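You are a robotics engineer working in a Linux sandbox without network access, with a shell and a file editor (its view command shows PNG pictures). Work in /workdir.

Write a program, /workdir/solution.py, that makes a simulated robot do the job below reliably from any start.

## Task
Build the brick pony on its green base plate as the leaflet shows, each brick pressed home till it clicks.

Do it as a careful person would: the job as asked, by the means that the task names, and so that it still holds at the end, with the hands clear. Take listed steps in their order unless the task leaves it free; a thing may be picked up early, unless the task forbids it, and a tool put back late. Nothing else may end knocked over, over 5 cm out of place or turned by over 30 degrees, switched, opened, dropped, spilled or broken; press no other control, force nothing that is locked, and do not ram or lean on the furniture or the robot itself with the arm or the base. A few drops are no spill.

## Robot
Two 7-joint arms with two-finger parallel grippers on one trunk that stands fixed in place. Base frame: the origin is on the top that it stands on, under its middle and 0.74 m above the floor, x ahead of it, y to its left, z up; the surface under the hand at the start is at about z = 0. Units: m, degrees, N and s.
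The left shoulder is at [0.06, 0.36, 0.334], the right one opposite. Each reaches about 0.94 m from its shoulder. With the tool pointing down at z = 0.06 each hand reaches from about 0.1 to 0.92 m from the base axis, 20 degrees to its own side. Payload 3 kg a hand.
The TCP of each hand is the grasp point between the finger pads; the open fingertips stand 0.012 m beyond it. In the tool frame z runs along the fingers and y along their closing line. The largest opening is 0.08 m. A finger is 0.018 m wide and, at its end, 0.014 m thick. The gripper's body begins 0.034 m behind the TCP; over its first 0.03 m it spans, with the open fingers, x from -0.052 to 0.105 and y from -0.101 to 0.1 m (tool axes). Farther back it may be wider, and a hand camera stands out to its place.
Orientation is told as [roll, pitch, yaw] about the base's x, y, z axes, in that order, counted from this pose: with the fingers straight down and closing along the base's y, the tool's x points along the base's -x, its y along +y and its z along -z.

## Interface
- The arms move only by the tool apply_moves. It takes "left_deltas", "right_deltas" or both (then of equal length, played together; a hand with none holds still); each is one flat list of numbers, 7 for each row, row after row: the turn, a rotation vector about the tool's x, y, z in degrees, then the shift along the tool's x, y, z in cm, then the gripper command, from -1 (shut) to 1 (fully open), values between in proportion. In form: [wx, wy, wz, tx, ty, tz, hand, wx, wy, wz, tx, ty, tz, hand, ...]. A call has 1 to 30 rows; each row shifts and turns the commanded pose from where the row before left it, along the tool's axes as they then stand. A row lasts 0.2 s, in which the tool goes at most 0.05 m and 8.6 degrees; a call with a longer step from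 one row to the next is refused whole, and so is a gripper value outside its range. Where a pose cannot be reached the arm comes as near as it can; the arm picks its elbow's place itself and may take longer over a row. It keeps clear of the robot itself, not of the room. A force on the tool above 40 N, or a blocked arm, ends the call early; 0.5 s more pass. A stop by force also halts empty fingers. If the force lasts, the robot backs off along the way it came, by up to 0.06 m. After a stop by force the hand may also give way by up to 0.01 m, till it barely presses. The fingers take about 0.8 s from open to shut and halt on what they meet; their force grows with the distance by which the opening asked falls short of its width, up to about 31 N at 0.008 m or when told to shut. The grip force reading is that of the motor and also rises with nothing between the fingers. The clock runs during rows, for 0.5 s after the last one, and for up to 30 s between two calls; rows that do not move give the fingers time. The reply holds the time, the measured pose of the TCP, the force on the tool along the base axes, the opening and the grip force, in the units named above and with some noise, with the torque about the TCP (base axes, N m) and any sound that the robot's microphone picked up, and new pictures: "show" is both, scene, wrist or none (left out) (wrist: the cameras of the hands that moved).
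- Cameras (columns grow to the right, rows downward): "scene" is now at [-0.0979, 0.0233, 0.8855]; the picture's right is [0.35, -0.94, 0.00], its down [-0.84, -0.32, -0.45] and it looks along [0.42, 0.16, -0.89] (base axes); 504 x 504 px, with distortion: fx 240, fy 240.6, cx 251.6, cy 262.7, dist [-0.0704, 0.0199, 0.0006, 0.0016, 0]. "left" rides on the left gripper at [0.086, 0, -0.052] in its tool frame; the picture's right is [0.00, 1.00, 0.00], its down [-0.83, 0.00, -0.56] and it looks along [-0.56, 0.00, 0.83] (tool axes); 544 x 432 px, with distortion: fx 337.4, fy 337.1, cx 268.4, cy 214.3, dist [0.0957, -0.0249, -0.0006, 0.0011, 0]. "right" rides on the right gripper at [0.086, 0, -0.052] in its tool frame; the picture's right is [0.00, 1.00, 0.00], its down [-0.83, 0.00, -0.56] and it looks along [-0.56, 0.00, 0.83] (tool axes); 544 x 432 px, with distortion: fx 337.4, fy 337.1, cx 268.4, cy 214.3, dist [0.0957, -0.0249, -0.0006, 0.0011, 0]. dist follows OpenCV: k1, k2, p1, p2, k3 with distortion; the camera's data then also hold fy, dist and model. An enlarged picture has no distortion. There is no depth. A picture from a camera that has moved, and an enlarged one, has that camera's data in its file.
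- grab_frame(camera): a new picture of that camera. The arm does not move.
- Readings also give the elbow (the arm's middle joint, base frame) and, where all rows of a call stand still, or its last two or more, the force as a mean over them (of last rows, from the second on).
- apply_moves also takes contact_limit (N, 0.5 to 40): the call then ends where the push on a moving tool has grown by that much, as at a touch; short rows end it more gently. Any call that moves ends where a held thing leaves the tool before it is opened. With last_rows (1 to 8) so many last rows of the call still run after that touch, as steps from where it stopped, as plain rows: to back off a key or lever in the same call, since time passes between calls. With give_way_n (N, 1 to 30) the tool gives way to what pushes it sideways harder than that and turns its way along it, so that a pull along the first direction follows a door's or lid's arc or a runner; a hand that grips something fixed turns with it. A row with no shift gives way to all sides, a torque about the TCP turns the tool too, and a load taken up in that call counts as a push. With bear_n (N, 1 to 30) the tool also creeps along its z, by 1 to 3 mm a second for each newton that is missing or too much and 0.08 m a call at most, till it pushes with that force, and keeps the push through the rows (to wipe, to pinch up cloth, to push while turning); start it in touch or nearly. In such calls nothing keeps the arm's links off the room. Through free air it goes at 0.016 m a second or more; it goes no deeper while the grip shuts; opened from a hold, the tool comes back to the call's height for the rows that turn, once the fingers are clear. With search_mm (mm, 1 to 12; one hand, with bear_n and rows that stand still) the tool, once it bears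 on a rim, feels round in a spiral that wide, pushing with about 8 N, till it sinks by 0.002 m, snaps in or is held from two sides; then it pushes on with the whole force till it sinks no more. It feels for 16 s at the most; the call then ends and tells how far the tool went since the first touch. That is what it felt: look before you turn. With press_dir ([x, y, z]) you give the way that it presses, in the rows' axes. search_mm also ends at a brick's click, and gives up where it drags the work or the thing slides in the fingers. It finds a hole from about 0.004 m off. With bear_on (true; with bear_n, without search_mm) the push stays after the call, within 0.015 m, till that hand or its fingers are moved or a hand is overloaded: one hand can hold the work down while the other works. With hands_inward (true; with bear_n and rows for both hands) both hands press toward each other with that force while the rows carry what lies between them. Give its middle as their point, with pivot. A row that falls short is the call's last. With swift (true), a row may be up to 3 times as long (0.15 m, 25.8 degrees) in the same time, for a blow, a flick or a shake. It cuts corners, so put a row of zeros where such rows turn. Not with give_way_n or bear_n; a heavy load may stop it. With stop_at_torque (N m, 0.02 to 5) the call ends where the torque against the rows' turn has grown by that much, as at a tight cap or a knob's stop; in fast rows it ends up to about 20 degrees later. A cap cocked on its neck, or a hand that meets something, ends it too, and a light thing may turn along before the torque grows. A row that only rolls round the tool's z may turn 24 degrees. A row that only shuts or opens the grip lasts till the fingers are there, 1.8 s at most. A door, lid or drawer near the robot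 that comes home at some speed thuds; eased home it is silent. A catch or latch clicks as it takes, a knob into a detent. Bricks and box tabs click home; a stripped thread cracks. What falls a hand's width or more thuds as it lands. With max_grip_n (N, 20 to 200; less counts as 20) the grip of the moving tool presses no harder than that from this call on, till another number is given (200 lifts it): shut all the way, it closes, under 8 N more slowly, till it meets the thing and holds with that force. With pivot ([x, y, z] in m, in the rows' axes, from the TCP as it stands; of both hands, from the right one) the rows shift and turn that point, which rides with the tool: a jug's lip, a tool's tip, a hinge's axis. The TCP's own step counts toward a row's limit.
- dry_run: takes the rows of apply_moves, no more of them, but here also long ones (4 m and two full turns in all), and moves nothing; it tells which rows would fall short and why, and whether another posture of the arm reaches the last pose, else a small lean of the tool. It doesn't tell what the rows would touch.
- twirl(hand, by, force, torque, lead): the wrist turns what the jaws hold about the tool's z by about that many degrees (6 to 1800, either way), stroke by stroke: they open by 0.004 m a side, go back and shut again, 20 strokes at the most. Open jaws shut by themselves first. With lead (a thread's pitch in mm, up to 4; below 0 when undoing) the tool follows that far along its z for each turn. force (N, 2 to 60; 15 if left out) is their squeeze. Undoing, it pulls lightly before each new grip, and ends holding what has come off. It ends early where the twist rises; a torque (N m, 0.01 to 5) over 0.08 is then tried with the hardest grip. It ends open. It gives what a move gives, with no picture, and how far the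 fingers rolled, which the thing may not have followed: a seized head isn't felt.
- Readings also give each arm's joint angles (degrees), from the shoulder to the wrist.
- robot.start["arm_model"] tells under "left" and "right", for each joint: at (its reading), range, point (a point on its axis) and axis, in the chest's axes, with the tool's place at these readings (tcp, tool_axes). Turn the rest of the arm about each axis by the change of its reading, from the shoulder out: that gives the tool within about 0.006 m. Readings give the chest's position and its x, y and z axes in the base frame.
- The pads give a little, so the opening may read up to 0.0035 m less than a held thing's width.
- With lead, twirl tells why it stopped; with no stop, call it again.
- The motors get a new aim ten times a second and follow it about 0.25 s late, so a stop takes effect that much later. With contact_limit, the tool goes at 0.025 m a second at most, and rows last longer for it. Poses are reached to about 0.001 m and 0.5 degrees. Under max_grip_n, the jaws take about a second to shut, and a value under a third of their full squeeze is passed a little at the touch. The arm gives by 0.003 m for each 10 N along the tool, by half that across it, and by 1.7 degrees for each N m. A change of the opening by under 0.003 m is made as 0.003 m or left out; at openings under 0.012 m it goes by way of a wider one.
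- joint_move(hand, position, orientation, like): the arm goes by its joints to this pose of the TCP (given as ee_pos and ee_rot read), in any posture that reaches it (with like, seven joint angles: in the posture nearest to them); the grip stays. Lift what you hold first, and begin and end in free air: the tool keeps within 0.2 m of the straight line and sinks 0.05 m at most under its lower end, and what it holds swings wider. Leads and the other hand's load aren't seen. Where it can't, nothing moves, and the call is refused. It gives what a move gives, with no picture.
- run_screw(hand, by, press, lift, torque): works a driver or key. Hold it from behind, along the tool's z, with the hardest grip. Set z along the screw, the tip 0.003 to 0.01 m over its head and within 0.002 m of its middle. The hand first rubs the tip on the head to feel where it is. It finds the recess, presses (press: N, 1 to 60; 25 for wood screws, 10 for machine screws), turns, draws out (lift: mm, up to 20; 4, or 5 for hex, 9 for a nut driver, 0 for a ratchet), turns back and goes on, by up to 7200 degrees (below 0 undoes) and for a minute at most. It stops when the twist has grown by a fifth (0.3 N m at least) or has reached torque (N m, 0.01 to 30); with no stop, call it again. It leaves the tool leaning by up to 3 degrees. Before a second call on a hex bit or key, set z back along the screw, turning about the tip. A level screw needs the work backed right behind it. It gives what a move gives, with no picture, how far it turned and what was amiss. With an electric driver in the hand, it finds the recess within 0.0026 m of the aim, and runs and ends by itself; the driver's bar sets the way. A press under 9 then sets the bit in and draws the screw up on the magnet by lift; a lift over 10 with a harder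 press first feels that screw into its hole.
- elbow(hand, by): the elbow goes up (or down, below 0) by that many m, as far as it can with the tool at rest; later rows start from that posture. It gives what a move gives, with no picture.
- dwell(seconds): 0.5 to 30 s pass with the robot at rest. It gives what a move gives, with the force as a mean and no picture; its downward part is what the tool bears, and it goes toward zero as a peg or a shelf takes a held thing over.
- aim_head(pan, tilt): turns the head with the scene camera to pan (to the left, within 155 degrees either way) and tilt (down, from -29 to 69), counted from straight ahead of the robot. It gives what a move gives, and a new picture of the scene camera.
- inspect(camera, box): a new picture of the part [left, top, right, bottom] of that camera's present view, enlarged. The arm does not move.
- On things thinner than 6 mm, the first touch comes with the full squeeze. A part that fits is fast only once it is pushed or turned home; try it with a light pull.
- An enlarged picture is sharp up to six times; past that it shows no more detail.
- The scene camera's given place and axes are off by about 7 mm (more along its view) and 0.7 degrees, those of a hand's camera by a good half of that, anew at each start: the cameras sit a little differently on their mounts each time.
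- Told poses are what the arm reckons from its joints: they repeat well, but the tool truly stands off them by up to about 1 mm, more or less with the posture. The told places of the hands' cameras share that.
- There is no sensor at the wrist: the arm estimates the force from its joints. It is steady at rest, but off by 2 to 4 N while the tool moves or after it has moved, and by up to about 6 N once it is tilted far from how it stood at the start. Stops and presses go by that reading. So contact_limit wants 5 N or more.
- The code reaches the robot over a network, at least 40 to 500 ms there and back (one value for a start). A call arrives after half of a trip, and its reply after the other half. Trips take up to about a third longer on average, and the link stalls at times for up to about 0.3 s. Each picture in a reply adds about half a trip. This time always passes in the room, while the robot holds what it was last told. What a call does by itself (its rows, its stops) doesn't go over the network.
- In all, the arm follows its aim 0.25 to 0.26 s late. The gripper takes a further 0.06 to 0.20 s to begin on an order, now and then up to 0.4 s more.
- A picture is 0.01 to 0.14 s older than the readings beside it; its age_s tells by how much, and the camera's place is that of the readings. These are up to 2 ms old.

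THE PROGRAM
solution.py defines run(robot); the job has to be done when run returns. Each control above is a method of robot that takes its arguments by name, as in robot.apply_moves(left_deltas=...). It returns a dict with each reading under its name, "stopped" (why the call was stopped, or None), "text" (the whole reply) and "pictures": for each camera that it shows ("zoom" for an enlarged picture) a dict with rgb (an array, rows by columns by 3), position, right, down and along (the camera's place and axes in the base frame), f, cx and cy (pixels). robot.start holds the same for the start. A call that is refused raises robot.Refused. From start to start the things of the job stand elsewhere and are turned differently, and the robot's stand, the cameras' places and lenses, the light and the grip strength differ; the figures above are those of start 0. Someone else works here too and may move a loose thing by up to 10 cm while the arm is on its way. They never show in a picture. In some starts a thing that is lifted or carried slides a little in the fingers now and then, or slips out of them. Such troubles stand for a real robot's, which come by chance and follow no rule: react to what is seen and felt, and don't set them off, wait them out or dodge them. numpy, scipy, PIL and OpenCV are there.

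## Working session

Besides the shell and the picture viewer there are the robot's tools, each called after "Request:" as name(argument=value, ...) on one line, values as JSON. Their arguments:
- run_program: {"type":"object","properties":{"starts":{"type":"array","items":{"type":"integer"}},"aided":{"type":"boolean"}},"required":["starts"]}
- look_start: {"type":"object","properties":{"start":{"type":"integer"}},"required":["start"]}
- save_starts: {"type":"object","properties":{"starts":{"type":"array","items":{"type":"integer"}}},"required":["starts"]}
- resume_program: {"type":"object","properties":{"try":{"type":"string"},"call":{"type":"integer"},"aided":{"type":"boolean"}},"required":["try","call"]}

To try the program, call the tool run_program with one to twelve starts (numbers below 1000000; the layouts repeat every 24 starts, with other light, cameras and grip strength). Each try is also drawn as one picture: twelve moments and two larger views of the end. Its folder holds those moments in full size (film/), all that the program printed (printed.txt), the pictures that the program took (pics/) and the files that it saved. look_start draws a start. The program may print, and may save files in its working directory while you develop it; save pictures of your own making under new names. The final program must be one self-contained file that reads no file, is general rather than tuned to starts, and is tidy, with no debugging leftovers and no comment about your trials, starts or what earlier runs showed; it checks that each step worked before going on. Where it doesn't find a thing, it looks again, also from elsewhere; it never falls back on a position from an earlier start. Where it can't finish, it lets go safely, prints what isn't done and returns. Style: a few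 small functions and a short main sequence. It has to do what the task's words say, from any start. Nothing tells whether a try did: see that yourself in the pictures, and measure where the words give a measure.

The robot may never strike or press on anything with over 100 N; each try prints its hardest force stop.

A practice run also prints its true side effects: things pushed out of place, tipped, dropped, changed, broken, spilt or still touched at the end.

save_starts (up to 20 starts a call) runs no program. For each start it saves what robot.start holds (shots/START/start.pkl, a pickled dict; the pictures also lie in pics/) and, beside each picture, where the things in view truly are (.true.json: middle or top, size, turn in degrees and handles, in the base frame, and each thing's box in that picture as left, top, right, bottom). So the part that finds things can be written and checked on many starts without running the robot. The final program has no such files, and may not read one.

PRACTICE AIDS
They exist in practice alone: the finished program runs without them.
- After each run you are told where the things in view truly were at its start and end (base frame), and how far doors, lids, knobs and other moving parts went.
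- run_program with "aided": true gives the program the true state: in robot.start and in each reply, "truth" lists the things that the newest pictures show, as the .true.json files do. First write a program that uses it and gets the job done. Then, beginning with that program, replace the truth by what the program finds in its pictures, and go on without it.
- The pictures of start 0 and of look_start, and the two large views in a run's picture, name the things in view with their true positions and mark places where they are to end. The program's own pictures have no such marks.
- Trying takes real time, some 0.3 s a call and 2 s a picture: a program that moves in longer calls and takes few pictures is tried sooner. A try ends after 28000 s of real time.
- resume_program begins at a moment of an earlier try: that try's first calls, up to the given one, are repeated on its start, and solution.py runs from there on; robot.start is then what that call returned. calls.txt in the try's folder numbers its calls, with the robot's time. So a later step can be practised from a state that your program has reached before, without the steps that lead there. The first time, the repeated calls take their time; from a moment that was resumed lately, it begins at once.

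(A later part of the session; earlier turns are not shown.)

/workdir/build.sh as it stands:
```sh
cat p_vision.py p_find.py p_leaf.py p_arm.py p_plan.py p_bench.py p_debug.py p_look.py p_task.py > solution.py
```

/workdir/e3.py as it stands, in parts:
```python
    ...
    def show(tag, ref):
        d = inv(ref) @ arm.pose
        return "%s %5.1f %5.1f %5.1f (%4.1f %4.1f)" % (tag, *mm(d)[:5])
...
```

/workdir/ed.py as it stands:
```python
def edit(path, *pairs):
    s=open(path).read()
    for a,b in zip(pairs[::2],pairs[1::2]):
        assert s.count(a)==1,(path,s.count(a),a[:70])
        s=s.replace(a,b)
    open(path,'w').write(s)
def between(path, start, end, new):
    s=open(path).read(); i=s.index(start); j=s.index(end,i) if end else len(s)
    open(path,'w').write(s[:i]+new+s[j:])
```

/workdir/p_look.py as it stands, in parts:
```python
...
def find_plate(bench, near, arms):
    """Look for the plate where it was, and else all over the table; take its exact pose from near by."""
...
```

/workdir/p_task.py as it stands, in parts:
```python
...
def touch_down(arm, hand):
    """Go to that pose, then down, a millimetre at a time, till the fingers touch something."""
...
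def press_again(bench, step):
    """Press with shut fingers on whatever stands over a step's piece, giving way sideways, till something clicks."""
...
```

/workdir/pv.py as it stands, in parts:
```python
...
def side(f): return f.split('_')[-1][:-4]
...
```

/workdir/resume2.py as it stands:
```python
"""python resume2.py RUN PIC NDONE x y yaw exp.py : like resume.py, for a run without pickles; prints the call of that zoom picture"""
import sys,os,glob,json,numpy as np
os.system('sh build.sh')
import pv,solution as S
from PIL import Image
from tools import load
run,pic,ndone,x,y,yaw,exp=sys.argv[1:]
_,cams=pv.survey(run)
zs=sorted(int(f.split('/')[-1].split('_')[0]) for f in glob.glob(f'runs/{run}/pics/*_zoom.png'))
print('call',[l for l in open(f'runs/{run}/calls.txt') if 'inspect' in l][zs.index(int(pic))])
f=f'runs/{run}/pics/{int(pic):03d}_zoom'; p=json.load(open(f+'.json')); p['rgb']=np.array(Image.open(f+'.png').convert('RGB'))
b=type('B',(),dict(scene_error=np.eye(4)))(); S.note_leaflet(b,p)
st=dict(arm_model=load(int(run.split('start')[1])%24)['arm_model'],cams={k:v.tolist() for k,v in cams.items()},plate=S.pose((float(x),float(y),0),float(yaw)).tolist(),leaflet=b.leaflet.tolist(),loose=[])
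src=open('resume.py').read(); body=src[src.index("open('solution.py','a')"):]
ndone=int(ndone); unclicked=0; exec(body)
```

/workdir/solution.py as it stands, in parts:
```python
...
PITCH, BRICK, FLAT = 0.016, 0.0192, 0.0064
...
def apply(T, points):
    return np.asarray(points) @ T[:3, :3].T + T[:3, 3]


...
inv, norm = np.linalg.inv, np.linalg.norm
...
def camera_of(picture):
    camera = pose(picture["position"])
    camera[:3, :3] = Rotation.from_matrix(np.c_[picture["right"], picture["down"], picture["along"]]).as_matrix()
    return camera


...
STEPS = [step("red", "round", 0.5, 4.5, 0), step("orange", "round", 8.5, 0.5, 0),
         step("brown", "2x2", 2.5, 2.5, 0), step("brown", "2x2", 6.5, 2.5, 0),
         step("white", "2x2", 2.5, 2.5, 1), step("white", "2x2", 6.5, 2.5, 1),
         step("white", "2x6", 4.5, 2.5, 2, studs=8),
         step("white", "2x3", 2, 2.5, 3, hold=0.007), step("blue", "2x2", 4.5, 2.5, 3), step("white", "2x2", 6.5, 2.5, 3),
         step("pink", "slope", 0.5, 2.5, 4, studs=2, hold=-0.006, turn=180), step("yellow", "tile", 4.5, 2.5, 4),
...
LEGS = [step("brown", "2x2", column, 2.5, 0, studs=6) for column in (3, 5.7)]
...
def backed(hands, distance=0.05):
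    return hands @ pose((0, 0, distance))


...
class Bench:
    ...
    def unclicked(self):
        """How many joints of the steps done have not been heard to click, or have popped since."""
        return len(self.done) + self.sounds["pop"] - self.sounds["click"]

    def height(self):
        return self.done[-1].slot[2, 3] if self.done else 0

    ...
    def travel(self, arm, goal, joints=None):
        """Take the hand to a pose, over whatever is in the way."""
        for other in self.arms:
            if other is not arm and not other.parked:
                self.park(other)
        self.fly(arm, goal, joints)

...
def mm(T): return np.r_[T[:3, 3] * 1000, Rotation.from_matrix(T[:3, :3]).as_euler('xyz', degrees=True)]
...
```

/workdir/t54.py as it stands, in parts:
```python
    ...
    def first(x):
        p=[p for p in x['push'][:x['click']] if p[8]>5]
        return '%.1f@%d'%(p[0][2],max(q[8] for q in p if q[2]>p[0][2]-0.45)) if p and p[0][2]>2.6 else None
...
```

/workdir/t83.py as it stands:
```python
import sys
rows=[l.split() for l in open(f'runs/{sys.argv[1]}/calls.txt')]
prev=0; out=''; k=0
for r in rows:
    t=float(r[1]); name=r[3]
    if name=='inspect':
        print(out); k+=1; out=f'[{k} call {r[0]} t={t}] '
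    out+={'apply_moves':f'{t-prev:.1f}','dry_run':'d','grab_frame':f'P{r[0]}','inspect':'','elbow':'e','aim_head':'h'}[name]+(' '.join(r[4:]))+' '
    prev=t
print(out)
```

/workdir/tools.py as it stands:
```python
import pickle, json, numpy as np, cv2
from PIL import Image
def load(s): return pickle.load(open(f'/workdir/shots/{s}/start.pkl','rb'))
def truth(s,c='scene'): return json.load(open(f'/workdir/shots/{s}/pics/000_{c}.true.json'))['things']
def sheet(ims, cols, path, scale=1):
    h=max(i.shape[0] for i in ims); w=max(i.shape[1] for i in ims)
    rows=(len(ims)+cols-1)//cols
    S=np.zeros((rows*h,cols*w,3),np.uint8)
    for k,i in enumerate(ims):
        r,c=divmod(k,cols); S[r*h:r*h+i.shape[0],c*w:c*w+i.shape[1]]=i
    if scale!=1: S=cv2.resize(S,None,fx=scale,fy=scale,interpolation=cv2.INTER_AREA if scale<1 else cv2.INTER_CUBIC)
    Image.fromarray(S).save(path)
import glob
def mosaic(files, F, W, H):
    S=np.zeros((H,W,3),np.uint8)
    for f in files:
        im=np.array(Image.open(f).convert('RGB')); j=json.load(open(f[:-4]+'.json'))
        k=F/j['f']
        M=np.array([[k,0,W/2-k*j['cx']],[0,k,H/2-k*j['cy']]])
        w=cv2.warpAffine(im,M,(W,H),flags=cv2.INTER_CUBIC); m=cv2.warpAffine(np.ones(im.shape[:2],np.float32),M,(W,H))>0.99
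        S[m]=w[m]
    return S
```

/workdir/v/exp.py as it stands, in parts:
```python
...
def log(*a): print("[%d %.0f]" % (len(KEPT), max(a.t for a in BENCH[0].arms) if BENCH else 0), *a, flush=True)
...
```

Request:
resume_program(try="049_start162", call=817)

```text
start 162: the program ran to its end; ended at 1832 s after 70 calls; force stops 0; side effects: none; picture: runs/050_start162/film.png
truly, at the start (base frame, m): green base plate middle [0.411, -0.345, 0.005], turned -95.0 degrees; orange round brick middle [0.324, 0.004, 0.012], turned 69.0 degrees; red round brick middle [0.157, -0.093, 0.012], turned -45.0 degrees; brown two-by-two brick middle [0.457, 0.142, 0.012], turned 37.0 degrees; brown two-by-two brick middle [0.27, 0.185, 0.012], turned -154.0 degrees; white two-by-two brick middle [0.211, -0.18, 0.012], turned 46.0 degrees; white two-by-two brick middle [0.09, -0.183, 0.012], turned 120.0 degrees; white two-by-six brick middle [0.274, -0.385, 0.012], turned -28.0 degrees; white two-by-three brick middle [0.113, 0.119, 0.012], turned -140.0 degrees; blue two-by-two brick middle [0.245, -0.249, 0.012], turned -41.0 degrees; white two-by-two brick middle [0.351, 0.144, 0.012], turned 103.0 degrees; pink two-by-two sloped brick middle [0.306, -0.082, 0.012], turned -132.0 degrees; white two-by-two brick middle [0.416, 0.074, 0.012], turned -131.0 degrees; white two-by-three brick middle [0.395, -0.156, 0.012], turned -171.0 degrees; pink two-by-two sloped brick middle [0.211, 0.336, 0.012], turned 98.0 degrees; white one-by-two brick middle [0.183, 0.055, 0.012], turned -57.0 degrees
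truly, at the end (base frame, m): green base plate middle [0.408, -0.181, 0.005], turned -98.0 degrees; orange round brick middle [0.448, -0.122, 0.018], turned 82.0 degrees; red round brick middle [0.367, -0.24, 0.018], turned 82.0 degrees; brown two-by-two brick middle [0.403, -0.213, 0.018], turned -8.0 degrees; brown two-by-two brick middle [0.412, -0.149, 0.018], turned 172.0 degrees; white two-by-two brick middle [0.412, -0.149, 0.076], turned 82.0 degrees; white two-by-two brick middle [0.412, -0.149, 0.095], turned 172.0 degrees; white two-by-six brick middle [0.408, -0.181, 0.057], turned 82.0 degrees; white two-by-three brick middle [0.413, -0.141, 0.114], turned -98.0 degrees; blue two-by-two brick middle [0.408, -0.181, 0.076], turned 172.0 degrees; white two-by-two brick middle [0.412, -0.149, 0.037], turned 82.0 degrees; pink two-by-two sloped brick middle [0.399, -0.244, 0.095], turned -98.0 degrees; yellow two-by-two building tile middle [0.408, -0.181, 0.087], turned 172.0 degrees; white two-by-two brick middle [0.403, -0.213, 0.037], turned 172.0 degrees; white two-by-three brick middle [0.402, -0.221, 0.076], turned 82.0 degrees; pink two-by-two sloped brick middle [0.41, -0.165, 0.133], turned -98.0 degrees
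[0 1723] short [-1.26 -2.24  4.02 -0.08 -0.3  -0.08] [ 0.29 -1.74 -0.6 ] [ 33.  47.  39.  67. -26.  90.  12.]
[0 1725] elbow 0.016 [32.6 46.8 39.7] [39.2 43.6 28.1] [57.29 40.55 -0.01] [ 0.05  0.   -0.19] 1.3
[1 1725] plate seen [ 410.16 -186.47    0.7     0.1     0.73   81.73] 0.7074256589635532 0.37997395562228325
[1 1743] elbow 0.037 [19.6 62.7 50.8] [35.2 52.8 21.8] [43.06 50.99  8.88] [-0.17 -0.42 -0.02] 1.6
[2 1743] side left [ 459.64 -193.67  160.      0.    -30.    171.73]
[2 1743] again 2x2 [-24.    0.    6.4   0.    0.    0. ] 0
[2 1743] again brown 2x2 [-24.    0.    6.4] 9 1
[2 1767] borne [ 1.98 -0.01 -4.51 -0.21 -0.3  -0.21] [ 1.17 -1.43 11.53] 1
[2 1770] borne [ 1.89 -0.02 -4.55 -0.11 -0.5  -0.21] [ 0.24 -1.34 17.86] 1
[2 1774] borne [ 1.84  0.08 -4.46 -0.07 -1.   -0.3 ] [ 1.13 -2.62 23.69] 1
[2 1776] again slope [-64.    0.   83.2   0.    0.  180. ] 1
[2 1776] again pink slope [-64.    0.   83.2] 53 1
[2 1790] told ['heard: click']
[2 1794] borne [ 2.7  -0.11 -5.67  0.62  1.    0.36] [ 0.34 -1.83  4.65] 0
[2 1796] again 2x2 [19.2  0.   6.4  0.   0.   0. ] 0
[2 1796] again brown 2x2 [19.2  0.   6.4] 9 1
[2 1814] borne [ 0.35  0.58 -4.89 -0.01 -0.4  -0.03] [ 0.5  -0.38 11.51] 1
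[2 1817] borne [ 0.4   0.59 -5.1  -0.11  0.3  -0.03] [ 1.17 -0.72 17.66] 1
[2 1820] borne [ 0.46  0.61 -5.32  0.09  0.8  -0.03] [ 0.43 -1.16 23.57] 1
[2 1830] elbow 0.009 [31.9 53.9 27.2] [36.3 52.3 19.8] [43.06 50.99  8.88] [0.09 0.1  0.18] 1.2
[3 1830] side left [ 459.64 -193.67  160.      0.    -30.    171.73]
done 20 1
```

```bash
cd /workdir && export OMP_NUM_THREADS=1; cp old49/solution.py solution.py; ls runs/050_start162/pics/*.png | sed 's/.*\///' | sort -n | tail -16 | tr '\n' ' '; python - <<'E'
import glob,numpy as np,cv2
from PIL import Image
from tools import sheet
fs=sorted(glob.glob('runs/050_start162/pics/*.png'),key=lambda f:int(f.split('/')[-1].split('_')[0]))[-12:]
fs=[fs[i] for i in (0,1,2,5,6,7,8,11)]
ims=[cv2.resize(np.array(Image.open(f).convert('RGB')),(544,432)) for f in fs]
sheet(ims,4,'v/show.png',0.8)
E
```

```text
884_left.png 889_left.png 890_zoom.png 891_zoom.png 892_zoom.png 893_zoom.png 894_zoom.png 943_left.png 944_zoom.png 945_zoom.png 946_zoom.png 947_zoom.png 948_zoom.png 
```

View /workdir/v/show.png

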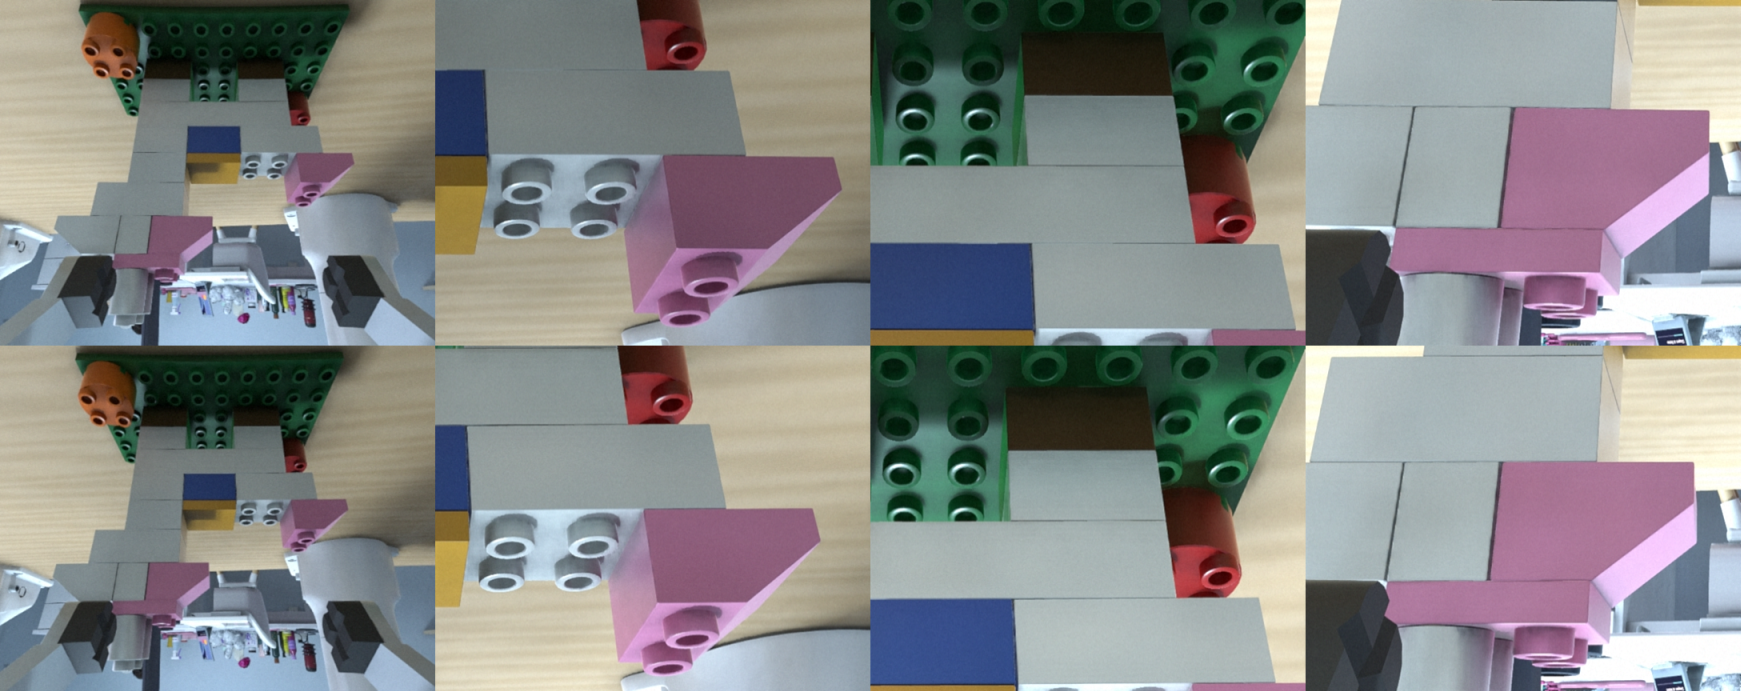

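```bash
cd /workdir && cat ed.py; n=$(grep -n "^def press_again" p_task.py | cut -d: -f1); sed -n "$n,+52p" p_task.py; sed -n 740,784p solution.py; grep -n "silent" p_*.py; cat clean.py
```

```text
def edit(path, *pairs):
    s=open(path).read()
    for a,b in zip(pairs[::2],pairs[1::2]):
        assert s.count(a)==1,(path,s.count(a),a[:70])
        s=s.replace(a,b)
    open(path,'w').write(s)
def between(path, start, end, new):
    s=open(path).read(); i=s.index(start); j=s.index(end,i) if end else len(s)
    open(path,'w').write(s[:i]+new+s[j:])
def press_again(bench, step):
    """Press with shut fingers on whatever stands over a step's piece, giving way sideways, till something clicks."""
    spot, turns = step.slot @ pose((step.hold, 0, 0)), list(itertools.product(range(0, 360, 30), (0, -12, 12, -24, 24, 38)))
    points = apply(inv(spot), bench.pony().points)
    top = points[(abs(points[:, :2]) < (0.007, 0.014)).all(1), 2].max() + 0.005
    hands = np.array([bench.plate @ spot @ pose((0, 0, top + lowest(lean)), yaw, lean) for yaw, lean in turns])
    spare = room(placed(hands, HAND), bench.things())
    costs = [abs(lean) / 12 + (yaw % 180 > 0) for yaw, lean in turns] - 300 * np.minimum(spare, 0.016)
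    ways = [(costs[i] + 2 * arm.parked + penalty(bench, arm, hands[i]) - 1000 * min(slack, 0.004), arm, hands[i], joints)
            for arm in bench.arms for i, (slack, joints) in enumerate(zip(*bench.reach(arm, hands, bench.things(), 0, (0.03, 0))))
            if slack > 0 and spare[i] > 0.008]
    log("again", step.colour, step.shape, mm(step.slot)[:3], len(ways), bench.unclicked())
    if ways:
        _, arm, hand, joints = min(ways, key=lambda way: way[0])
        arm.opening = 0
        bench.travel(arm, backed(hand, 0.03), joints)
        touch_down(arm, hand)
        for share in (0.5, 0.75, 1):
            stopped = bear(arm, [STILL] * 12, share * min(step.force, 26), give_way_n=1)["stopped"]
            log("borne", mm(inv(hand) @ arm.pose), arm.force, bench.unclicked())
            if stopped or bench.unclicked() <= bench.silent:
                break
        arm.shift(np.array([0, 0, 0.015]))
        arm.move(raised(hand, 0.035))


def mend(bench):
    """If a joint has popped or not clicked, press on the pony till it does: on the nearer leg, the top pieces, the other leg."""
    top = [step for step in bench.done[::-1] if step.slot[2, 3] == bench.height()]
    legs = sorted(LEGS, key=lambda leg: norm((leg.slot - top[0].slot)[:2, 3])) if bench.height() > 2 * BRICK else []
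    for step in legs[:1] + top + legs[1:]:
        if bench.unclicked() > bench.silent:
            press_again(bench, step)
    bench.silent = max(0, bench.unclicked())


def check_pony(bench):
    if bench.unclicked() > 0:
        print("Perhaps not done: a joint was pressed again but was not heard to click")
    if not any(note_plate(bench, view) for view in itertools.islice(close_looks(bench, bench.plate[:3, 3], 0.26), 2)):
        print("Not done: the pony does not look as the leaflet shows it")
    return True


def back_off(bench):
    """Take the working hand clear and put down what it still holds. Gives where it was."""
    arm = min(bench.arms, key=lambda arm: arm.parked)
    near = arm.pose[:3, 3]
    arm.send([STILL] * 3)
    if not arm.load:
        arm.grip(arm.gap + 0.012)
    arm.send(arm.rows([backed(arm.pose, 0.04 * (near[2] < 0.22))], 0.02) + [STILL])
    arm.look()  #DBG
class Bench:
    """What is known of the work: the leaflet, the plate, the steps done and the loose pieces."""

    def __init__(self, robot):
        self.robot, self.sounds, self.silent = robot, Counter(), 0
        self.arms = [Arm(robot, side, self.sounds) for side in ("left", "right")]
        self.leaflet, self.scene_error = None, np.eye(4)
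        self.plate, self.plate_known = None, False
        self.done, self.loose = [], []
        # The kinds that may have tumbled, the sightings that proved wrong, and the poses of a hand that led to trouble.
        self.upset, self.doubted, self.failed = set(), [], []
        self.at_rest, self.dice = {}, np.random.default_rng(0)
        for arm in self.arms:
            parked = self.parking(arm)[None]
            self.at_rest[arm.sign] = arm_balls(arm.chain, arm.chain.solve(parked, arm.natural(parked))[0])

    @property
    def upright(self):
        """The wall, the leaflet and another that may stand left of the pieces; at first, all the room that they may take up."""
        if self.leaflet is None:
            return [WALL, prism(np.array([0.65, 0, 0]), 0.2, 0.9, 0.25)]
        beside = max([0.39] + [piece.pose[1, 3] for piece in self.loose]) + 0.27
        return [WALL] + [LEAFLET.solids[0] @ inv(T) for T in (self.leaflet, pose((0.53, beside, 0)))]

    def unclicked(self):
        """How many joints of the steps done have not been heard to click, or have popped since."""
        return len(self.done) + self.sounds["pop"] - self.sounds["click"]

    def height(self):
        return self.done[-1].slot[2, 3] if self.done else 0

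    def pony(self):
        return joined([MODELS["base"]] + [moved(MODELS[step.shape], step.slot) for step in self.done])

    def parts(self, but=None, steps=None):
        """The shapes and poses of the loose pieces, the plate and the steps done, or those given."""
        parts = [(piece.shape, piece.pose) for piece in self.loose if piece is not but]
        if self.plate is not None:
            parts += [("base", self.plate)] + [(step.shape, self.plate @ step.slot) for step in steps or self.done]
        return parts

    def things(self, but=None, steps=None):
        return [solid(*part) for part in self.parts(but, steps)]

    def parking(self, arm):
p_bench.py:20:        self.robot, self.sounds, self.silent = robot, Counter(), 0
p_task.py:498:        if bench.unclicked() > bench.silent:
p_task.py:562:            if stopped or bench.unclicked() <= bench.silent:
p_task.py:573:        if bench.unclicked() > bench.silent:
p_task.py:575:    bench.silent = max(0, bench.unclicked())
"""python clean.py [out] : the final file, without the debugging lines"""
import re,sys,ast
parts='p_vision p_find p_leaf p_arm p_plan p_bench p_look p_task'.split()
src=''.join(open(p+'.py').read() for p in parts)
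lines=[l for l in src.split('\n') if '#DBG' not in l and not re.match(r'\s*(if .*: )?log\(',l)]
out='\n'.join(lines); tree=ast.parse(out)
open(sys.argv[1] if len(sys.argv)>1 else 'solution.py','w').write(out)
# names defined but never used, names used but never defined
import builtins,collections
loads=collections.Counter(n.id for n in ast.walk(tree) if isinstance(n,ast.Name) and isinstance(n.ctx,ast.Load))
attrs={n.attr for n in ast.walk(tree) if isinstance(n,ast.Attribute) and isinstance(n.ctx,ast.Load)}
defs=set()
for n in ast.walk(tree):
    if isinstance(n,(ast.FunctionDef,ast.ClassDef)): defs.add(n.name)
    elif isinstance(n,ast.Name) and isinstance(n.ctx,ast.Store): defs.add(n.id)
    elif isinstance(n,ast.arg): defs.add(n.arg)
    elif isinstance(n,ast.alias): defs.add(n.asname or n.name)
    elif isinstance(n,ast.ExceptHandler) and n.name: defs.add(n.name)
print('undefined',[k for k in loads if k not in defs and not hasattr(builtins,k)])
print('unused',[k for k in defs if k not in loads and k not in attrs and k not in('_','run','__init__')])
print('unused attrs',{n.attr for n in ast.walk(tree) if isinstance(n,ast.Attribute) and isinstance(n.ctx,ast.Store)}-attrs)
for f in ast.walk(tree):
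    if isinstance(f,ast.FunctionDef):
        st={n.id for n in ast.walk(f) if isinstance(n,ast.Name) and isinstance(n.ctx,ast.Store)}|{a.arg for a in f.args.args}
        ld={n.id for n in ast.walk(f) if isinstance(n,ast.Name) and isinstance(n.ctx,ast.Load)}
        if st-ld-{'_','self'}: print('  in',f.name,st-ld-{'_','self'})
print(len(lines),'lines; longest',max(map(len,lines)),'; over 140:',sum(len(l)>140 for l in lines))
```

```bash
cd /workdir && python t83.py 040_start102 | tail -14 | cut -c1-420; echo; python t83.py 040_start105 | tail -12 | cut -c1-420; for r in 040_start102 040_start105 048_start149; do tail -1 runs/$r/calls.txt; ls runs/$r/pics/*zoom.png | sed 's/.*\///' | sort -n | tail -12 | tr '\n' ' '; echo; done; grep -l "Perhaps" runs/*/printed.txt
```

```text
[21 call 446 t=816.5]  d 6.0 P449 d 3.0 1.2 1.4 d 6.6 2.0 e 3.5 1.2 1.3 
[22 call 461 t=847.3]  d 6.6 2.8 1.0 e d 6.8 5.0 1.0 P471 d 3.0 1.5 1.4 d 4.2 P478 2.9 P480 1.9 1.6 1.2 1.2 0.9 1.0 1.2 1.0 1.8 1.1 
[23 call 491 t=902.1]  d 6.6 4.2 1.0 e d 6.6 2.0 P500 d 3.0 1.5 1.6 d 6.4 e 3.5 0.9 1.4 
[24 call 511 t=949.0]  d 7.3 3.8 e d 6.6 3.6 1.0 P520 d 3.1 1.6 1.5 d 4.0 P527 2.8 P529 1.9 1.0 1.6 1.2 1.1 1.2 1.0 1.4 1.3 
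[25 call 539 t=998.4]  d 6.6 3.8 e d 6.5 4.0 P547 d 3.0 1.0 1.4 d 6.6 0.9 3.5 1.0 1.4 
[26 call 558 t=1047.3]  d 7.4 2.4 e d 6.6 4.0 P566 d 3.0 1.7 1.4 d 4.0 e P574 2.9 P576 2.0 1.6 1.2 1.0 1.2 1.0 0.9 1.0 1.0 1.0 1.4 1.1 d 3.2 2.0 1.0 1.0 0.9 1.0 1.0 1.0 0.9 3.0 3.0 3.0 1.0 1.0 d 6.6 4.0 e 2.0 1.0 0.9 1.0 1.0 1.0 0.9 3.0 3.0 3.0 1.0 1.0 d 6.6 4.0 1.9 1.0 1.0 1.0 1.0 1.0 0.9 1.0 3.0 2.9 3.0 1.0 1.0 
[27 call 636 t=1188.6]  d 6.6 3.3 P640 d 3.0 1.0 1.4 d 5.2 P647 3.2 P649 2.2 1.0 1.6 1.2 1.2 1.2 1.0 1.0 1.0 1.0 0.9 1.0 1.4 1.2 1.0 
[28 call 665 t=1233.0]  d 6.6 4.0 e d 7.6 5.6 e P674 d 3.1 1.2 1.4 d 4.0 3.5 1.0 1.4 
[29 call 684 t=1281.2]  d 6.6 2.7 e d 6.6 3.9 P692 d 3.1 1.5 1.4 d 5.8 e P700 2.9 P702 2.1 1.5 1.2 1.0 1.2 1.2 0.9 1.0 1.0 1.0 0.9 1.5 1.4 d 3.2 1.9 1.0 1.0 1.0 1.0 0.9 1.0 3.0 3.0 2.9 1.0 1.0 d 6.6 3.9 e 1.9 1.0 1.0 1.0 1.0 0.9 3.0 3.0 1.0 1.0 
[30 call 744 t=1385.6]  d 6.6 6.4 P748 d 3.1 1.2 1.3 d 5.6 P755 3.2 P757 2.4 1.5 1.2 1.2 1.2 0.9 1.2 1.0 1.0 0.9 1.0 1.0 1.0 1.0 1.4 1.1 1.0 
[31 call 775 t=1437.9]  d 6.6 4.0 1.0 e d 6.6 2.6 P784 d 3.1 1.2 1.3 d 6.5 1.2 3.6 1.0 1.4 
[32 call 795 t=1487.4]  d 7.3 3.6 1.0 e d 6.8 3.6 P804 d 3.1 1.0 1.3 d 4.2 e P812 4.3 P814 2.5 1.5 1.0 1.0 1.0 1.1 1.0 1.0 1.0 1.0 1.4 1.3 
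[33 call 827 t=1545.4]  d 7.3 4.5 1.0 e d 6.6 2.0 P836 d 3.0 1.2 1.4 d 6.6 2.0 3.4 1.2 1.4 
[34 call 847 t=1593.4]  d 6.8 2.9 e d 6.6 4.0 P855 d 3.0 1.0 1.4 d 4.2 e P863 4.7 P865 2.8 1.6 1.0 1.0 0.9 1.0 1.0 1.0 1.0 1.0 1.0 0.9 1.4 1.4 d 4.4 e P883 d 7.3 4.6 e 

[15 call 374 t=697.1]  d 5.2 e P378 d 3.3 1.3 1.6 d 6.1 3.6 1.2 1.5 
[16 call 388 t=725.7]  d 3.4 P391 d 3.2 1.9 1.5 d 4.0 P398 2.9 P400 2.0 1.7 1.4 1.3 1.1 1.2 1.1 1.2 1.1 1.3 1.3 
[17 call 412 t=759.5]  d 6.8 6.5 P416 d 3.2 1.8 1.6 d 6.7 6.8 3.7 1.1 1.6 
[18 call 427 t=804.2]  d 4.1 P430 d 3.2 1.7 1.5 d 3.4 P437 2.9 P439 2.2 1.7 1.3 1.3 1.4 1.1 1.6 1.3 
[19 call 448 t=835.3]  d 6.8 4.1 e d 6.9 6.8 1.3 P457 d 3.2 1.7 1.5 d 6.7 5.0 P465 2.9 P467 2.1 1.1 1.7 1.4 1.3 1.1 1.2 1.5 
[20 call 476 t=900.0]  d 5.7 P479 d 3.2 1.6 1.6 d 4.5 P486 2.8 P488 2.2 1.1 1.7 1.2 1.1 1.1 1.4 1.1 1.2 1.5 
[21 call 499 t=935.6]  d 5.9 e P503 d 3.3 1.8 1.5 d 4.9 P510 3.1 P512 2.2 1.7 1.2 1.1 1.3 1.3 1.2 1.1 1.2 1.5 1.6 d 3.3 2.2 1.1 1.2 1.1 1.3 1.1 1.1 3.2 3.1 3.1 1.2 1.1 d 6.8 4.1 2.1 1.2 1.1 1.1 1.2 1.1 1.1 3.3 3.2 3.1 1.1 1.2 d 6.8 4.1 2.2 1.1 1.3 1.1 1.2 1.1 1.2 1.1 3.1 3.2 3.1 1.1 1.2 d 6.8 2.1 1.2 e d 6.9 4.9 2.2 1.2 1.1 1.1 1.1 1.2 1.1 1.2 3.1 3.2 3.1 1.3 1.2 
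[22 call 590 t=1112.6]  d 6.8 4.3 e d 6.8 1.7 P598 d 3.1 1.4 1.5 d 6.7 1.3 e 3.6 1.3 1.5 
[23 call 610 t=1159.6]  d 4.0 P613 d 3.3 1.6 1.5 d 4.1 P620 3.3 P622 2.3 1.8 1.1 1.1 P627 3.8 1.4 1.1 1.4 1.3 1.1 1.2 1.1 1.6 1.3 
[24 call 638 t=1205.0]  d 6.8 1.3 P642 d 3.2 1.2 1.5 d 5.1 P649 3.4 P651 2.7 1.7 1.3 1.4 1.1 1.4 1.3 1.1 1.2 1.1 1.6 1.5 
[25 call 664 t=1248.0]  d 6.8 1.7 P668 d 3.2 1.3 1.6 d 5.1 P675 3.7 P677 2.9 1.7 1.2 1.1 1.2 1.1 1.2 1.1 1.2 1.5 1.5 
[26 call 689 t=1290.3]  d 6.8 2.5 P693 d 3.2 1.3 1.5 d 4.4 P700 4.0 P702 3.1 1.7 1.2 1.1 1.2 1.1 1.1 1.2 1.1 1.2 1.1 1.5 d 3.8 P717 d 6.8 1.7 e 
887 1677.7 s elbow
537_zoom.png 558_zoom.png 587_zoom.png 607_zoom.png 687_zoom.png 717_zoom.png 737_zoom.png 798_zoom.png 830_zoom.png 851_zoom.png 883_zoom.png 904_zoom.png 
721 1355.8 s elbow
418_zoom.png 433_zoom.png 458_zoom.png 474_zoom.png 495_zoom.png 525_zoom.png 548_zoom.png 643_zoom.png 663_zoom.png 692_zoom.png 719_zoom.png 744_zoom.png 
812 1544.4 s apply_moves
488_zoom.png 504_zoom.png 528_zoom.png 551_zoom.png 567_zoom.png 672_zoom.png 702_zoom.png 734_zoom.png 762_zoom.png 783_zoom.png 810_zoom.png 832_zoom.png 
runs/034_start55/printed.txt
runs/040_start102/printed.txt
runs/040_start105/printed.txt
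runs/048_start149/printed.txt
runs/049_start162/printed.txt
```

```bash
cd /workdir && export OMP_NUM_THREADS=1; cat > e50.py <<'E'
from ed import *
between('p_task.py','def mend(bench):','def check_pony','''def uncovered(steps):
    """Of these steps, those whose piece has none on top of it, the latest first."""
    return [step for i, step in enumerate(steps)
            if all(norm(other.slot[:2, 3] - apply(step.slot, (step.hold, 0, 0))[:2]) > 0.0125 for other in steps[i + 1:])][::-1]


def mend(bench):
    """If a joint has popped or not clicked, press till it does: on the nearer leg, then all over the pony, beginning with
    the pieces that the fewest studs hold, then on the round bricks beside it."""
    legs = sorted(LEGS, key=lambda leg: norm((leg.slot - bench.done[-1].slot)[:2, 3])) if bench.height() > 2 * BRICK else []
    for step in legs[:1] + sorted(uncovered(bench.done) + legs, key=lambda step: (step.shape == "round", step.force)):
        if bench.unclicked() > bench.silent:
            press_again(bench, step)
    bench.silent = max(0, bench.unclicked())


''')
edit('p_task.py','''        _, arm, hand, joints = min(ways, key=lambda way: way[0])
        arm.opening = 0
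        bench.travel(arm, backed(hand, 0.03), joints)
        touch_down(arm, hand)
''','''        _, arm, hand, joints = min(ways, key=lambda way: way[0])
        bench.failed.append((arm, hand))
        arm.opening = 0
        bench.travel(arm, backed(hand, 0.03), joints)
        touch_down(arm, hand)
        bench.failed.pop()
''')
E
python e50.py; sh build.sh; cat > t84.py <<'E'
import sys,json,glob,numpy as np,pv,solution as S
for n in (3,6,7,9,11,12,14,15,16,17,18,19,20):
    print(n,[f'{S.STEPS.index(s)}{s.shape}' for s in sorted(S.uncovered(S.STEPS[:n]),key=lambda s:(s.shape=="round",s.force))])
for run,pic,k in (('048_start149',796,18),('040_start105',None,15),('040_start102',None,18),('034_start55',None,18)):
    fs=sorted(glob.glob(f'runs/{run}/pics/*t.json'),key=lambda f:int(f.split('/')[-1].split('_')[0]))
    for f in fs[-45:]:
        H=S.camera_of(json.load(open(f)))@S.inv(pv.NOM[pv.side(f[:-5]+'.png')])
        if H[2,2]>0.999 and 0.12<H[2,3]<0.18: print(run,f.split('/')[-1],S.mm(H)[[0,1,2,5]])
E
python t84.py; sed -n 992,1013p old49/solution.py;  sed -n 1096,1107p old49/solution.py; grep "plate seen" runs/034_start55/printed.txt | tail -1; tail -1 runs/034_start55/calls.txt; ls runs/034_start55/k*.pkl | tail -1
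```

```text
3 ['22x2', '1round', '0round']
6 ['52x2', '42x2', '1round', '0round']
7 ['52x2', '42x2', '62x6', '1round', '0round']
9 ['82x2', '72x3', '52x2', '1round', '0round']
11 ['10slope', '92x2', '82x2', '72x3', '1round', '0round']
12 ['10slope', '11tile', '92x2', '72x3', '1round', '0round']
14 ['10slope', '132x3', '11tile', '72x3', '1round', '0round']
15 ['141x2', '10slope', '11tile', '72x3', '1round', '0round']
16 ['15slope', '141x2', '10slope', '11tile', '72x3', '1round', '0round']
17 ['16slope', '15slope', '141x2', '10slope', '11tile', '72x3', '1round', '0round']
18 ['16slope', '10slope', '17plate', '11tile', '72x3', '1round', '0round']
19 ['18peg', '16slope', '10slope', '11tile', '72x3', '1round', '0round']
20 ['19peg', '18peg', '16slope', '10slope', '11tile', '72x3', '1round', '0round']
048_start149 400_left.json [282.47 -89.16 132.83 -62.92]
048_start149 446_right.json [255.5  -34.88 126.9  117.17]
048_start149 475_left.json [240.31  -6.97 132.84 -63.08]
048_start149 515_left.json [239.64  -9.52 152.09 -62.6 ]
048_start149 517_left.json [239.25  -8.68 127.58 -62.59]
048_start149 538_left.json [237.01  -4.75 172.41 -62.29]
048_start149 541_left.json [236.85  -2.25 150.55 -62.3 ]
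048_start149 578_left.json [247.16 -21.68 170.88 117.86]
048_start149 580_left.json [247.49 -21.14 149.68 116.85]
048_start149 593_left.json [245.4  -17.44 147.45 117.37]
048_start149 720_left.json [225.42  15.16 171.16 117.89]
048_start149 722_left.json [227.08  17.55 146.31 116.96]
048_start149 746_left.json [240.52  -7.7  161.01 117.24]
048_start149 796_right.json [242.14   2.06 173.18  27.41]
048_start149 845_left.json [ 228.21   -3.7   172.46 -152.53]
040_start105 406_left.json [ 246.9  -112.85  133.56  179.14]
040_start105 443_left.json [ 305.07 -115.07  127.24   -1.3 ]
040_start105 484_left.json [ 338.46 -117.13  132.6    -1.91]
040_start105 513_right.json [ 337.24 -116.38  152.14   -1.52]
040_start105 515_right.json [ 336.37 -115.46  126.88   -1.51]
040_start105 535_right.json [ 343.79 -115.96  171.07   -0.84]
040_start105 537_right.json [ 342.42 -115.22  146.62   -0.84]
040_start105 560_right.json [ 322.3  -115.41  169.67   -1.25]
040_start105 562_right.json [ 323.28 -114.56  146.13   -0.26]
040_start105 674_right.json [ 362.38 -115.85  171.23   -0.8 ]
040_start105 676_right.json [ 360.76 -115.82  146.79   -1.16]
040_start105 681_right.json [ 359.61 -116.03  145.64   -0.66]
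040_start105 706_right.json [ 332.23 -116.12  161.24   -0.81]
040_start105 732_right.json [ 340.51 -123.74  172.49   89.29]
040_start105 758_right.json [ 341.21 -105.85  171.97   89.22]
040_start102 429_right.json [300.02  84.08 132.1  -92.03]
040_start102 453_right.json [303.46 143.35 126.76  88.25]
040_start102 524_right.json [304.46 175.58 133.2   88.09]
040_start102 575_right.json [304.05 174.55 152.09  88.43]
040_start102 577_right.json [304.32 173.89 128.    88.43]
040_start102 624_right.json [303.22 181.25 171.75  88.81]
040_start102 626_right.json [304.66 181.41 147.19  89.35]
040_start102 699_right.json [302.68 161.59 172.19  88.39]
040_start102 701_right.json [303.92 157.91 147.16  88.89]
040_start102 753_right.json [301.42 198.31 172.98  89.04]
040_start102 755_right.json [303.82 196.5  145.95  89.55]
040_start102 812_right.json [303.44 168.6  160.61  89.3 ]
040_start102 870_right.json [309.97 176.54 172.13  -0.9 ]
040_start102 922_right.json [291.28 177.61 172.31  -0.67]
034_start55 444_right.json [ 375.23 -181.47  133.51   82.95]
034_start55 484_left.json [ 383.97 -121.68  127.58  -97.46]
034_start55 531_right.json [388.38 -89.32 132.79  83.19]
034_start55 568_right.json [387.52 -89.32 152.65  82.73]
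034_start55 570_right.json [388.14 -89.89 128.09  82.73]
034_start55 590_right.json [389.   -82.97 171.27  82.82]
034_start55 592_right.json [388.65 -81.18 146.57  82.82]
034_start55 635_left.json [ 386.2  -100.74  171.82  -97.11]
034_start55 637_left.json [ 386.14 -100.46  146.54  -97.6 ]
034_start55 662_right.json [390.53 -62.21 172.97  83.05]
034_start55 664_right.json [391.74 -61.21 146.84  82.59]
034_start55 707_right.json [388.66 -90.98 160.93  82.79]
034_start55 731_right.json [397.48 -82.78 172.18 172.51]
034_start55 736_right.json [396.67 -82.27 170.41 172.51]
034_start55 811_left.json [378.08 -81.56 171.99  -7.15]
def note_plate(bench, view):
    """Take the plate's pose from a view, if it shows; of its two ways round, the one that the pony has."""
    for ways in plate_guesses(view):
        if bench.plate is not None:
            ways.sort(key=lambda T: abs(yaw_of(inv(bench.plate) @ T)))
        same, flipped = (track(view, bench.pony(), [T], 0.026, range(-8, 9, 2), NEARLY_FLAT) for T in ways)
        T, shown = flipped if flipped[1] > same[1] + 0.04 and bench.done else same
        if shown > 0.45:
            bench.plate, bench.plate_known = level(T), True
            return True


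def sight_plate(bench, view, lifts=(0,), blockers=()):
    """The exact pose of the plate with what is built on it, which should show about where it was."""
    guesses = [raised(bench.plate, lift) for lift in lifts]
    plate, shown = track(view, bench.pony(), guesses, 0.005, (-1, 0, 1), NEARLY_FLAT, blockers)
    bench.plate_known = shown > 0.55
    if not bench.plate_known:
        raise Trouble("the plate is not where it was")
    return plate


def find_plate(bench, near, arms):
    """Look for the plate where it was, and else all over the table; take its exact pose from near by."""
    def shows(views):
        return any(note_plate(bench, view) for view in views)

    distance = 0.11 + bench.height()
    if bench.plate is None or not shows(close_looks(bench, bench.plate[:3, 3], distance, arms)):
        if not (bench.plate_known or shows(far_looks(bench, near, arms))):
            raise Trouble("the base plate is nowhere to be seen")
        shows(close_looks(bench, bench.plate[:3, 3], distance, arms))


[117 1449] plate seen [ 382.26 -123.34    0.38    0.06    0.25   83.03] 0.7252469190387965 0.40357923009622315
776 1466.4 s elbow
runs/034_start55/k117.pkl
```

```bash
cd /workdir && export OMP_NUM_THREADS=1; cat > x10.py <<'E'
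def experiment(bench):
    find_plate(bench, bench.plate[:3, 3], bench.arms)
    bench.sounds["pop"] += 1
    mend(bench)
    log("REAL MEND OVER", bench.unclicked())
    if bench.unclicked() == 0:
        bench.sounds["pop"] += 1
        mend(bench)
    print("done", len(bench.done), bench.unclicked(), bench.sounds)
E
python resume2.py 048_start149 832 20 0.2538 -0.0355 117.5 x10.py; python -c "import solution"
```

```text
call 778 1474.5 s inspect
```

Request:
resume_program(try="048_start149", call=812)

```text
start 149: the program crashed; ended at 1781 s after 127 calls; force stops 0; side effects: pony is still touched; pony is still touched; picture: runs/051_start149/film.png
truly, at the start (base frame, m): green base plate middle [0.255, -0.028, 0.005], turned -63.0 degrees; orange round brick middle [0.476, 0.098, 0.012], turned -18.0 degrees; red round brick middle [0.366, 0.474, 0.012], turned -21.0 degrees; brown two-by-two brick middle [0.232, 0.178, 0.012], turned 45.0 degrees; brown two-by-two brick middle [0.441, 0.269, 0.012], turned 78.0 degrees; white two-by-two brick middle [0.405, -0.277, 0.012], turned 114.0 degrees; white two-by-two brick middle [0.308, -0.25, 0.012], turned 22.0 degrees; white two-by-six brick middle [0.251, -0.356, 0.012], turned 92.0 degrees; white two-by-three brick middle [0.369, 0.039, 0.012], turned 82.0 degrees; blue two-by-two brick middle [0.424, -0.207, 0.012], turned -58.0 degrees; white two-by-two brick middle [0.456, 0.004, 0.012], turned 174.0 degrees; pink two-by-two sloped brick middle [0.222, -0.264, 0.012], turned 22.0 degrees; yellow two-by-two building tile middle [0.337, -0.47, 0.003], turned 147.0 degrees; white two-by-two brick middle [0.496, 0.378, 0.012], turned -72.0 degrees; pink two-by-two sloped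 brick middle [0.085, -0.025, 0.012], turned -83.0 degrees; white one-by-two brick middle [0.403, 0.131, 0.012], turned -138.0 degrees
truly, at the end (base frame, m): green base plate middle [0.252, -0.03, 0.005], turned -62.0 degrees; red round brick middle [0.253, -0.102, 0.018], turned -152.0 degrees; white two-by-two brick middle [0.237, -0.002, 0.095], turned 28.0 degrees; white two-by-six brick middle [0.252, -0.03, 0.057], turned 118.0 degrees; white two-by-three brick middle [0.27, -0.066, 0.076], turned 118.0 degrees; blue two-by-two brick middle [0.252, -0.03, 0.076], turned -62.0 degrees; pink two-by-two sloped brick middle [0.281, -0.087, 0.095], turned -62.0 degrees; yellow two-by-two building tile middle [0.252, -0.03, 0.086], turned 118.0 degrees; white two-by-two brick middle [0.237, -0.002, 0.076], turned -152.0 degrees; white two-by-three brick middle [0.233, 0.005, 0.114], turned -62.0 degrees; pink two-by-two sloped brick middle [0.244, -0.016, 0.133], turned -62.0 degrees; white one-by-two brick middle [0.233, 0.005, 0.133], turned -152.0 degrees; white two-by-two sloped brick middle [0.222, 0.026, 0.133], turned 118.0 degrees; pink two-by-two building plate middle [0.237, -0.002, 0.146], turned 118.0 degrees; white round brick middle [0.24, 0.009, 0.159], turned 68.0 degrees; white round brick middle [0.226, 0.002, 0.159], turned -159.0 degrees
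1.64 10.6 ] 1
[2 1671] again pink slope [-64.    0.   83.2] 56 1
[2 1683] told ['heard: click']
[2 1687] borne [ 0.21  0.19 -4.8  -0.1   0.1   0.11] [ 2.73 -0.1   5.02] 0
[2 1689] REAL MEND OVER 0
[2 1689] again brown 2x2 [19.2  0.   6.4] 11 1
[2 1712] borne [ 0.18  0.23 -4.85 -0.5  -0.5  -0.48] [ 2.82  1.51 11.7 ] 1
[2 1715] borne [ 0.34  0.36 -4.99  0.08 -0.4  -0.57] [ 3.89  1.89 18.01] 1
[2 1718] borne [ 0.59 -0.36 -5.25  1.54  1.3  -0.77] [ 3.25  1.15 24.  ] 1
[2 1720] again white peg [ 40.    8.  147.2] 127 1
[2 1744] borne [ 0.14  0.13 -4.6  -0.1  -0.2   0.11] [0.05 0.85 3.61] 1
[2 1746] borne [-0.03  0.44 -4.6   0.7  -0.4   0.11] [0.14 0.25 5.41] 1
[2 1750] borne [ 0.68  0.3  -4.7   0.4  -0.1   0.51] [0.17 0.1  7.5 ] 1
[2 1752] again white peg [ 40.   -8.  147.2] 128 1
[2 1767] borne [ 0.45  0.2  -4.7   0.    0.   -0.09] [0.16 0.06 3.85] 1
[2 1770] told ['heard: pop, click, pop']
[2 1770] borne [ 0.22  0.2  -4.7   0.1   0.   -0.09] [0.   0.57 5.55] 2
[2 1773] told ['heard: click, pop']
[2 1773] borne [ 0.63  0.33 -4.7  -0.    0.1   0.01] [0.97 0.07 7.35] 2
[2 1775] again white slope [ 64.    0.  121.6] 4 2
[2 1781] told ["stopped in row 3 (left hand): the force on the tool changed by as much as was asked; the commanded pose now lies on the row's line, as far along as the tool got"]
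[2 1781] short [  0.19  -0.34 -21.31  -0.12   0.2   -0.11] [0.2 1.8 2.2] [  63.   -7.    1.  149.    1.   50. -179.]
Traceback (most recent call last):
  File "solution.py", line 1861, in run
    experiment(bench)
    ~~~~~~~~~~^^^^^^^
  File "solution.py", line 1869, in experiment
    mend(bench)
    ~~~~^^^^^^^
  File "solution.py", line 1762, in mend
    press_again(bench, step)
    ~~~~~~~~~~~^^^^^^^^^^^^^
  File "solution.py", line 1739, in press_again
    touch_down(arm, hand)
    ~~~~~~~~~~^^^^^^^^^^^
  File "solution.py", line 1488, in touch_down
    arm.move(hand, contact_limit=8)
    ~~~~~~~~^^^^^^^^^^^^^^^^^^^^^^^
  File "solution.py", line 604, in move
    raise Trouble(f"the {self.side} hand did not get to its place: {stopped}")
<run_path>.Trouble: the left hand did not get to its place: stopped in row 3 (left hand): the force on the tool changed by as much as was asked; the commanded pose now lies on the row's line, as far along as the tool got
```

```bash
cd /workdir && export OMP_NUM_THREADS=1; cp old49/solution.py solution.py; cut -c1-150 runs/051_start149/printed.txt | head -34; ls runs/051_start149/film
```

```text
[2 1560] plate seen [255.18 -32.6   -0.11  -0.26  -0.12 117.39] 0.6818247773479026 0.3592297182655874
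[2 1560] again brown 2x2 [19.2  0.   6.4] 11 1
[2 1586] borne [-0.09 -0.21 -5.    0.    0.1   0.01] [ 1.44  0.48 11.42] 1
[2 1589] borne [-0.17 -0.3  -5.19  0.1   0.5   0.01] [ 1.04  0.29 17.77] 1
[2 1592] borne [ 0.03 -0.22 -5.54 -0.55  1.7   0.7 ] [ 1.83  0.44 24.07] 1
[2 1594] again white peg [ 40.    8.  147.2] 127 1
[2 1617] borne [ 0.09 -0.41 -4.7   0.1  -0.1  -0.19] [-0.09  1.24  3.62] 1
[2 1620] borne [ 0.09 -0.41 -4.8   0.1  -0.1  -0.19] [-0.45  2.1   5.91] 1
[2 1623] borne [-0.03  0.67 -4.5   0.   -1.4   0.71] [0.03 0.42 6.82] 1
[2 1625] again white peg [ 40.   -8.  147.2] 128 1
[2 1640] borne [-0.14 -0.28 -4.8  -0.2  -0.2  -0.19] [ 1.39 -0.42  3.76] 1
[2 1643] borne [-0.06 -0.55 -4.8  -0.2  -0.2  -0.19] [ 0.86 -0.18  5.45] 1
[2 1646] borne [ 0.13 -0.2  -4.9   0.1   0.6  -0.59] [ 0.62 -0.39  7.41] 1
[2 1648] again white slope [ 64.    0.  121.6] 4 1
[2 1663] borne [-0.73  0.17 -4.97  0.24 -0.4  -0.28] [1.71 1.72 5.24] 1
[2 1666] borne [-0.69  0.04 -4.97  0.16 -0.1  -0.18] [0.73 2.09 7.97] 1
[2 1669] borne [-0.07  0.16 -5.11  0.16  0.5  -0.18] [ 0.63  1.64 10.6 ] 1
[2 1671] again pink slope [-64.    0.   83.2] 56 1
[2 1683] told ['heard: click']
[2 1687] borne [ 0.21  0.19 -4.8  -0.1   0.1   0.11] [ 2.73 -0.1   5.02] 0
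[2 1689] REAL MEND OVER 0
[2 1689] again brown 2x2 [19.2  0.   6.4] 11 1
[2 1712] borne [ 0.18  0.23 -4.85 -0.5  -0.5  -0.48] [ 2.82  1.51 11.7 ] 1
[2 1715] borne [ 0.34  0.36 -4.99  0.08 -0.4  -0.57] [ 3.89  1.89 18.01] 1
[2 1718] borne [ 0.59 -0.36 -5.25  1.54  1.3  -0.77] [ 3.25  1.15 24.  ] 1
[2 1720] again white peg [ 40.    8.  147.2] 127 1
[2 1744] borne [ 0.14  0.13 -4.6  -0.1  -0.2   0.11] [0.05 0.85 3.61] 1
[2 1746] borne [-0.03  0.44 -4.6   0.7  -0.4   0.11] [0.14 0.25 5.41] 1
[2 1750] borne [ 0.68  0.3  -4.7   0.4  -0.1   0.51] [0.17 0.1  7.5 ] 1
[2 1752] again white peg [ 40.   -8.  147.2] 128 1
[2 1767] borne [ 0.45  0.2  -4.7   0.    0.   -0.09] [0.16 0.06 3.85] 1
[2 1770] told ['heard: pop, click, pop']
[2 1770] borne [ 0.22  0.2  -4.7   0.1   0.   -0.09] [0.   0.57 5.55] 2
[2 1773] told ['heard: click, pop']
00_0s.png
01_42s.png
02_115s.png
03_215s.png
04_305s.png
05_425s.png
06_594s.png
07_827s.png
08_1075s.png
09_1327s.png
10_1553s.png
11_1781s.png
```

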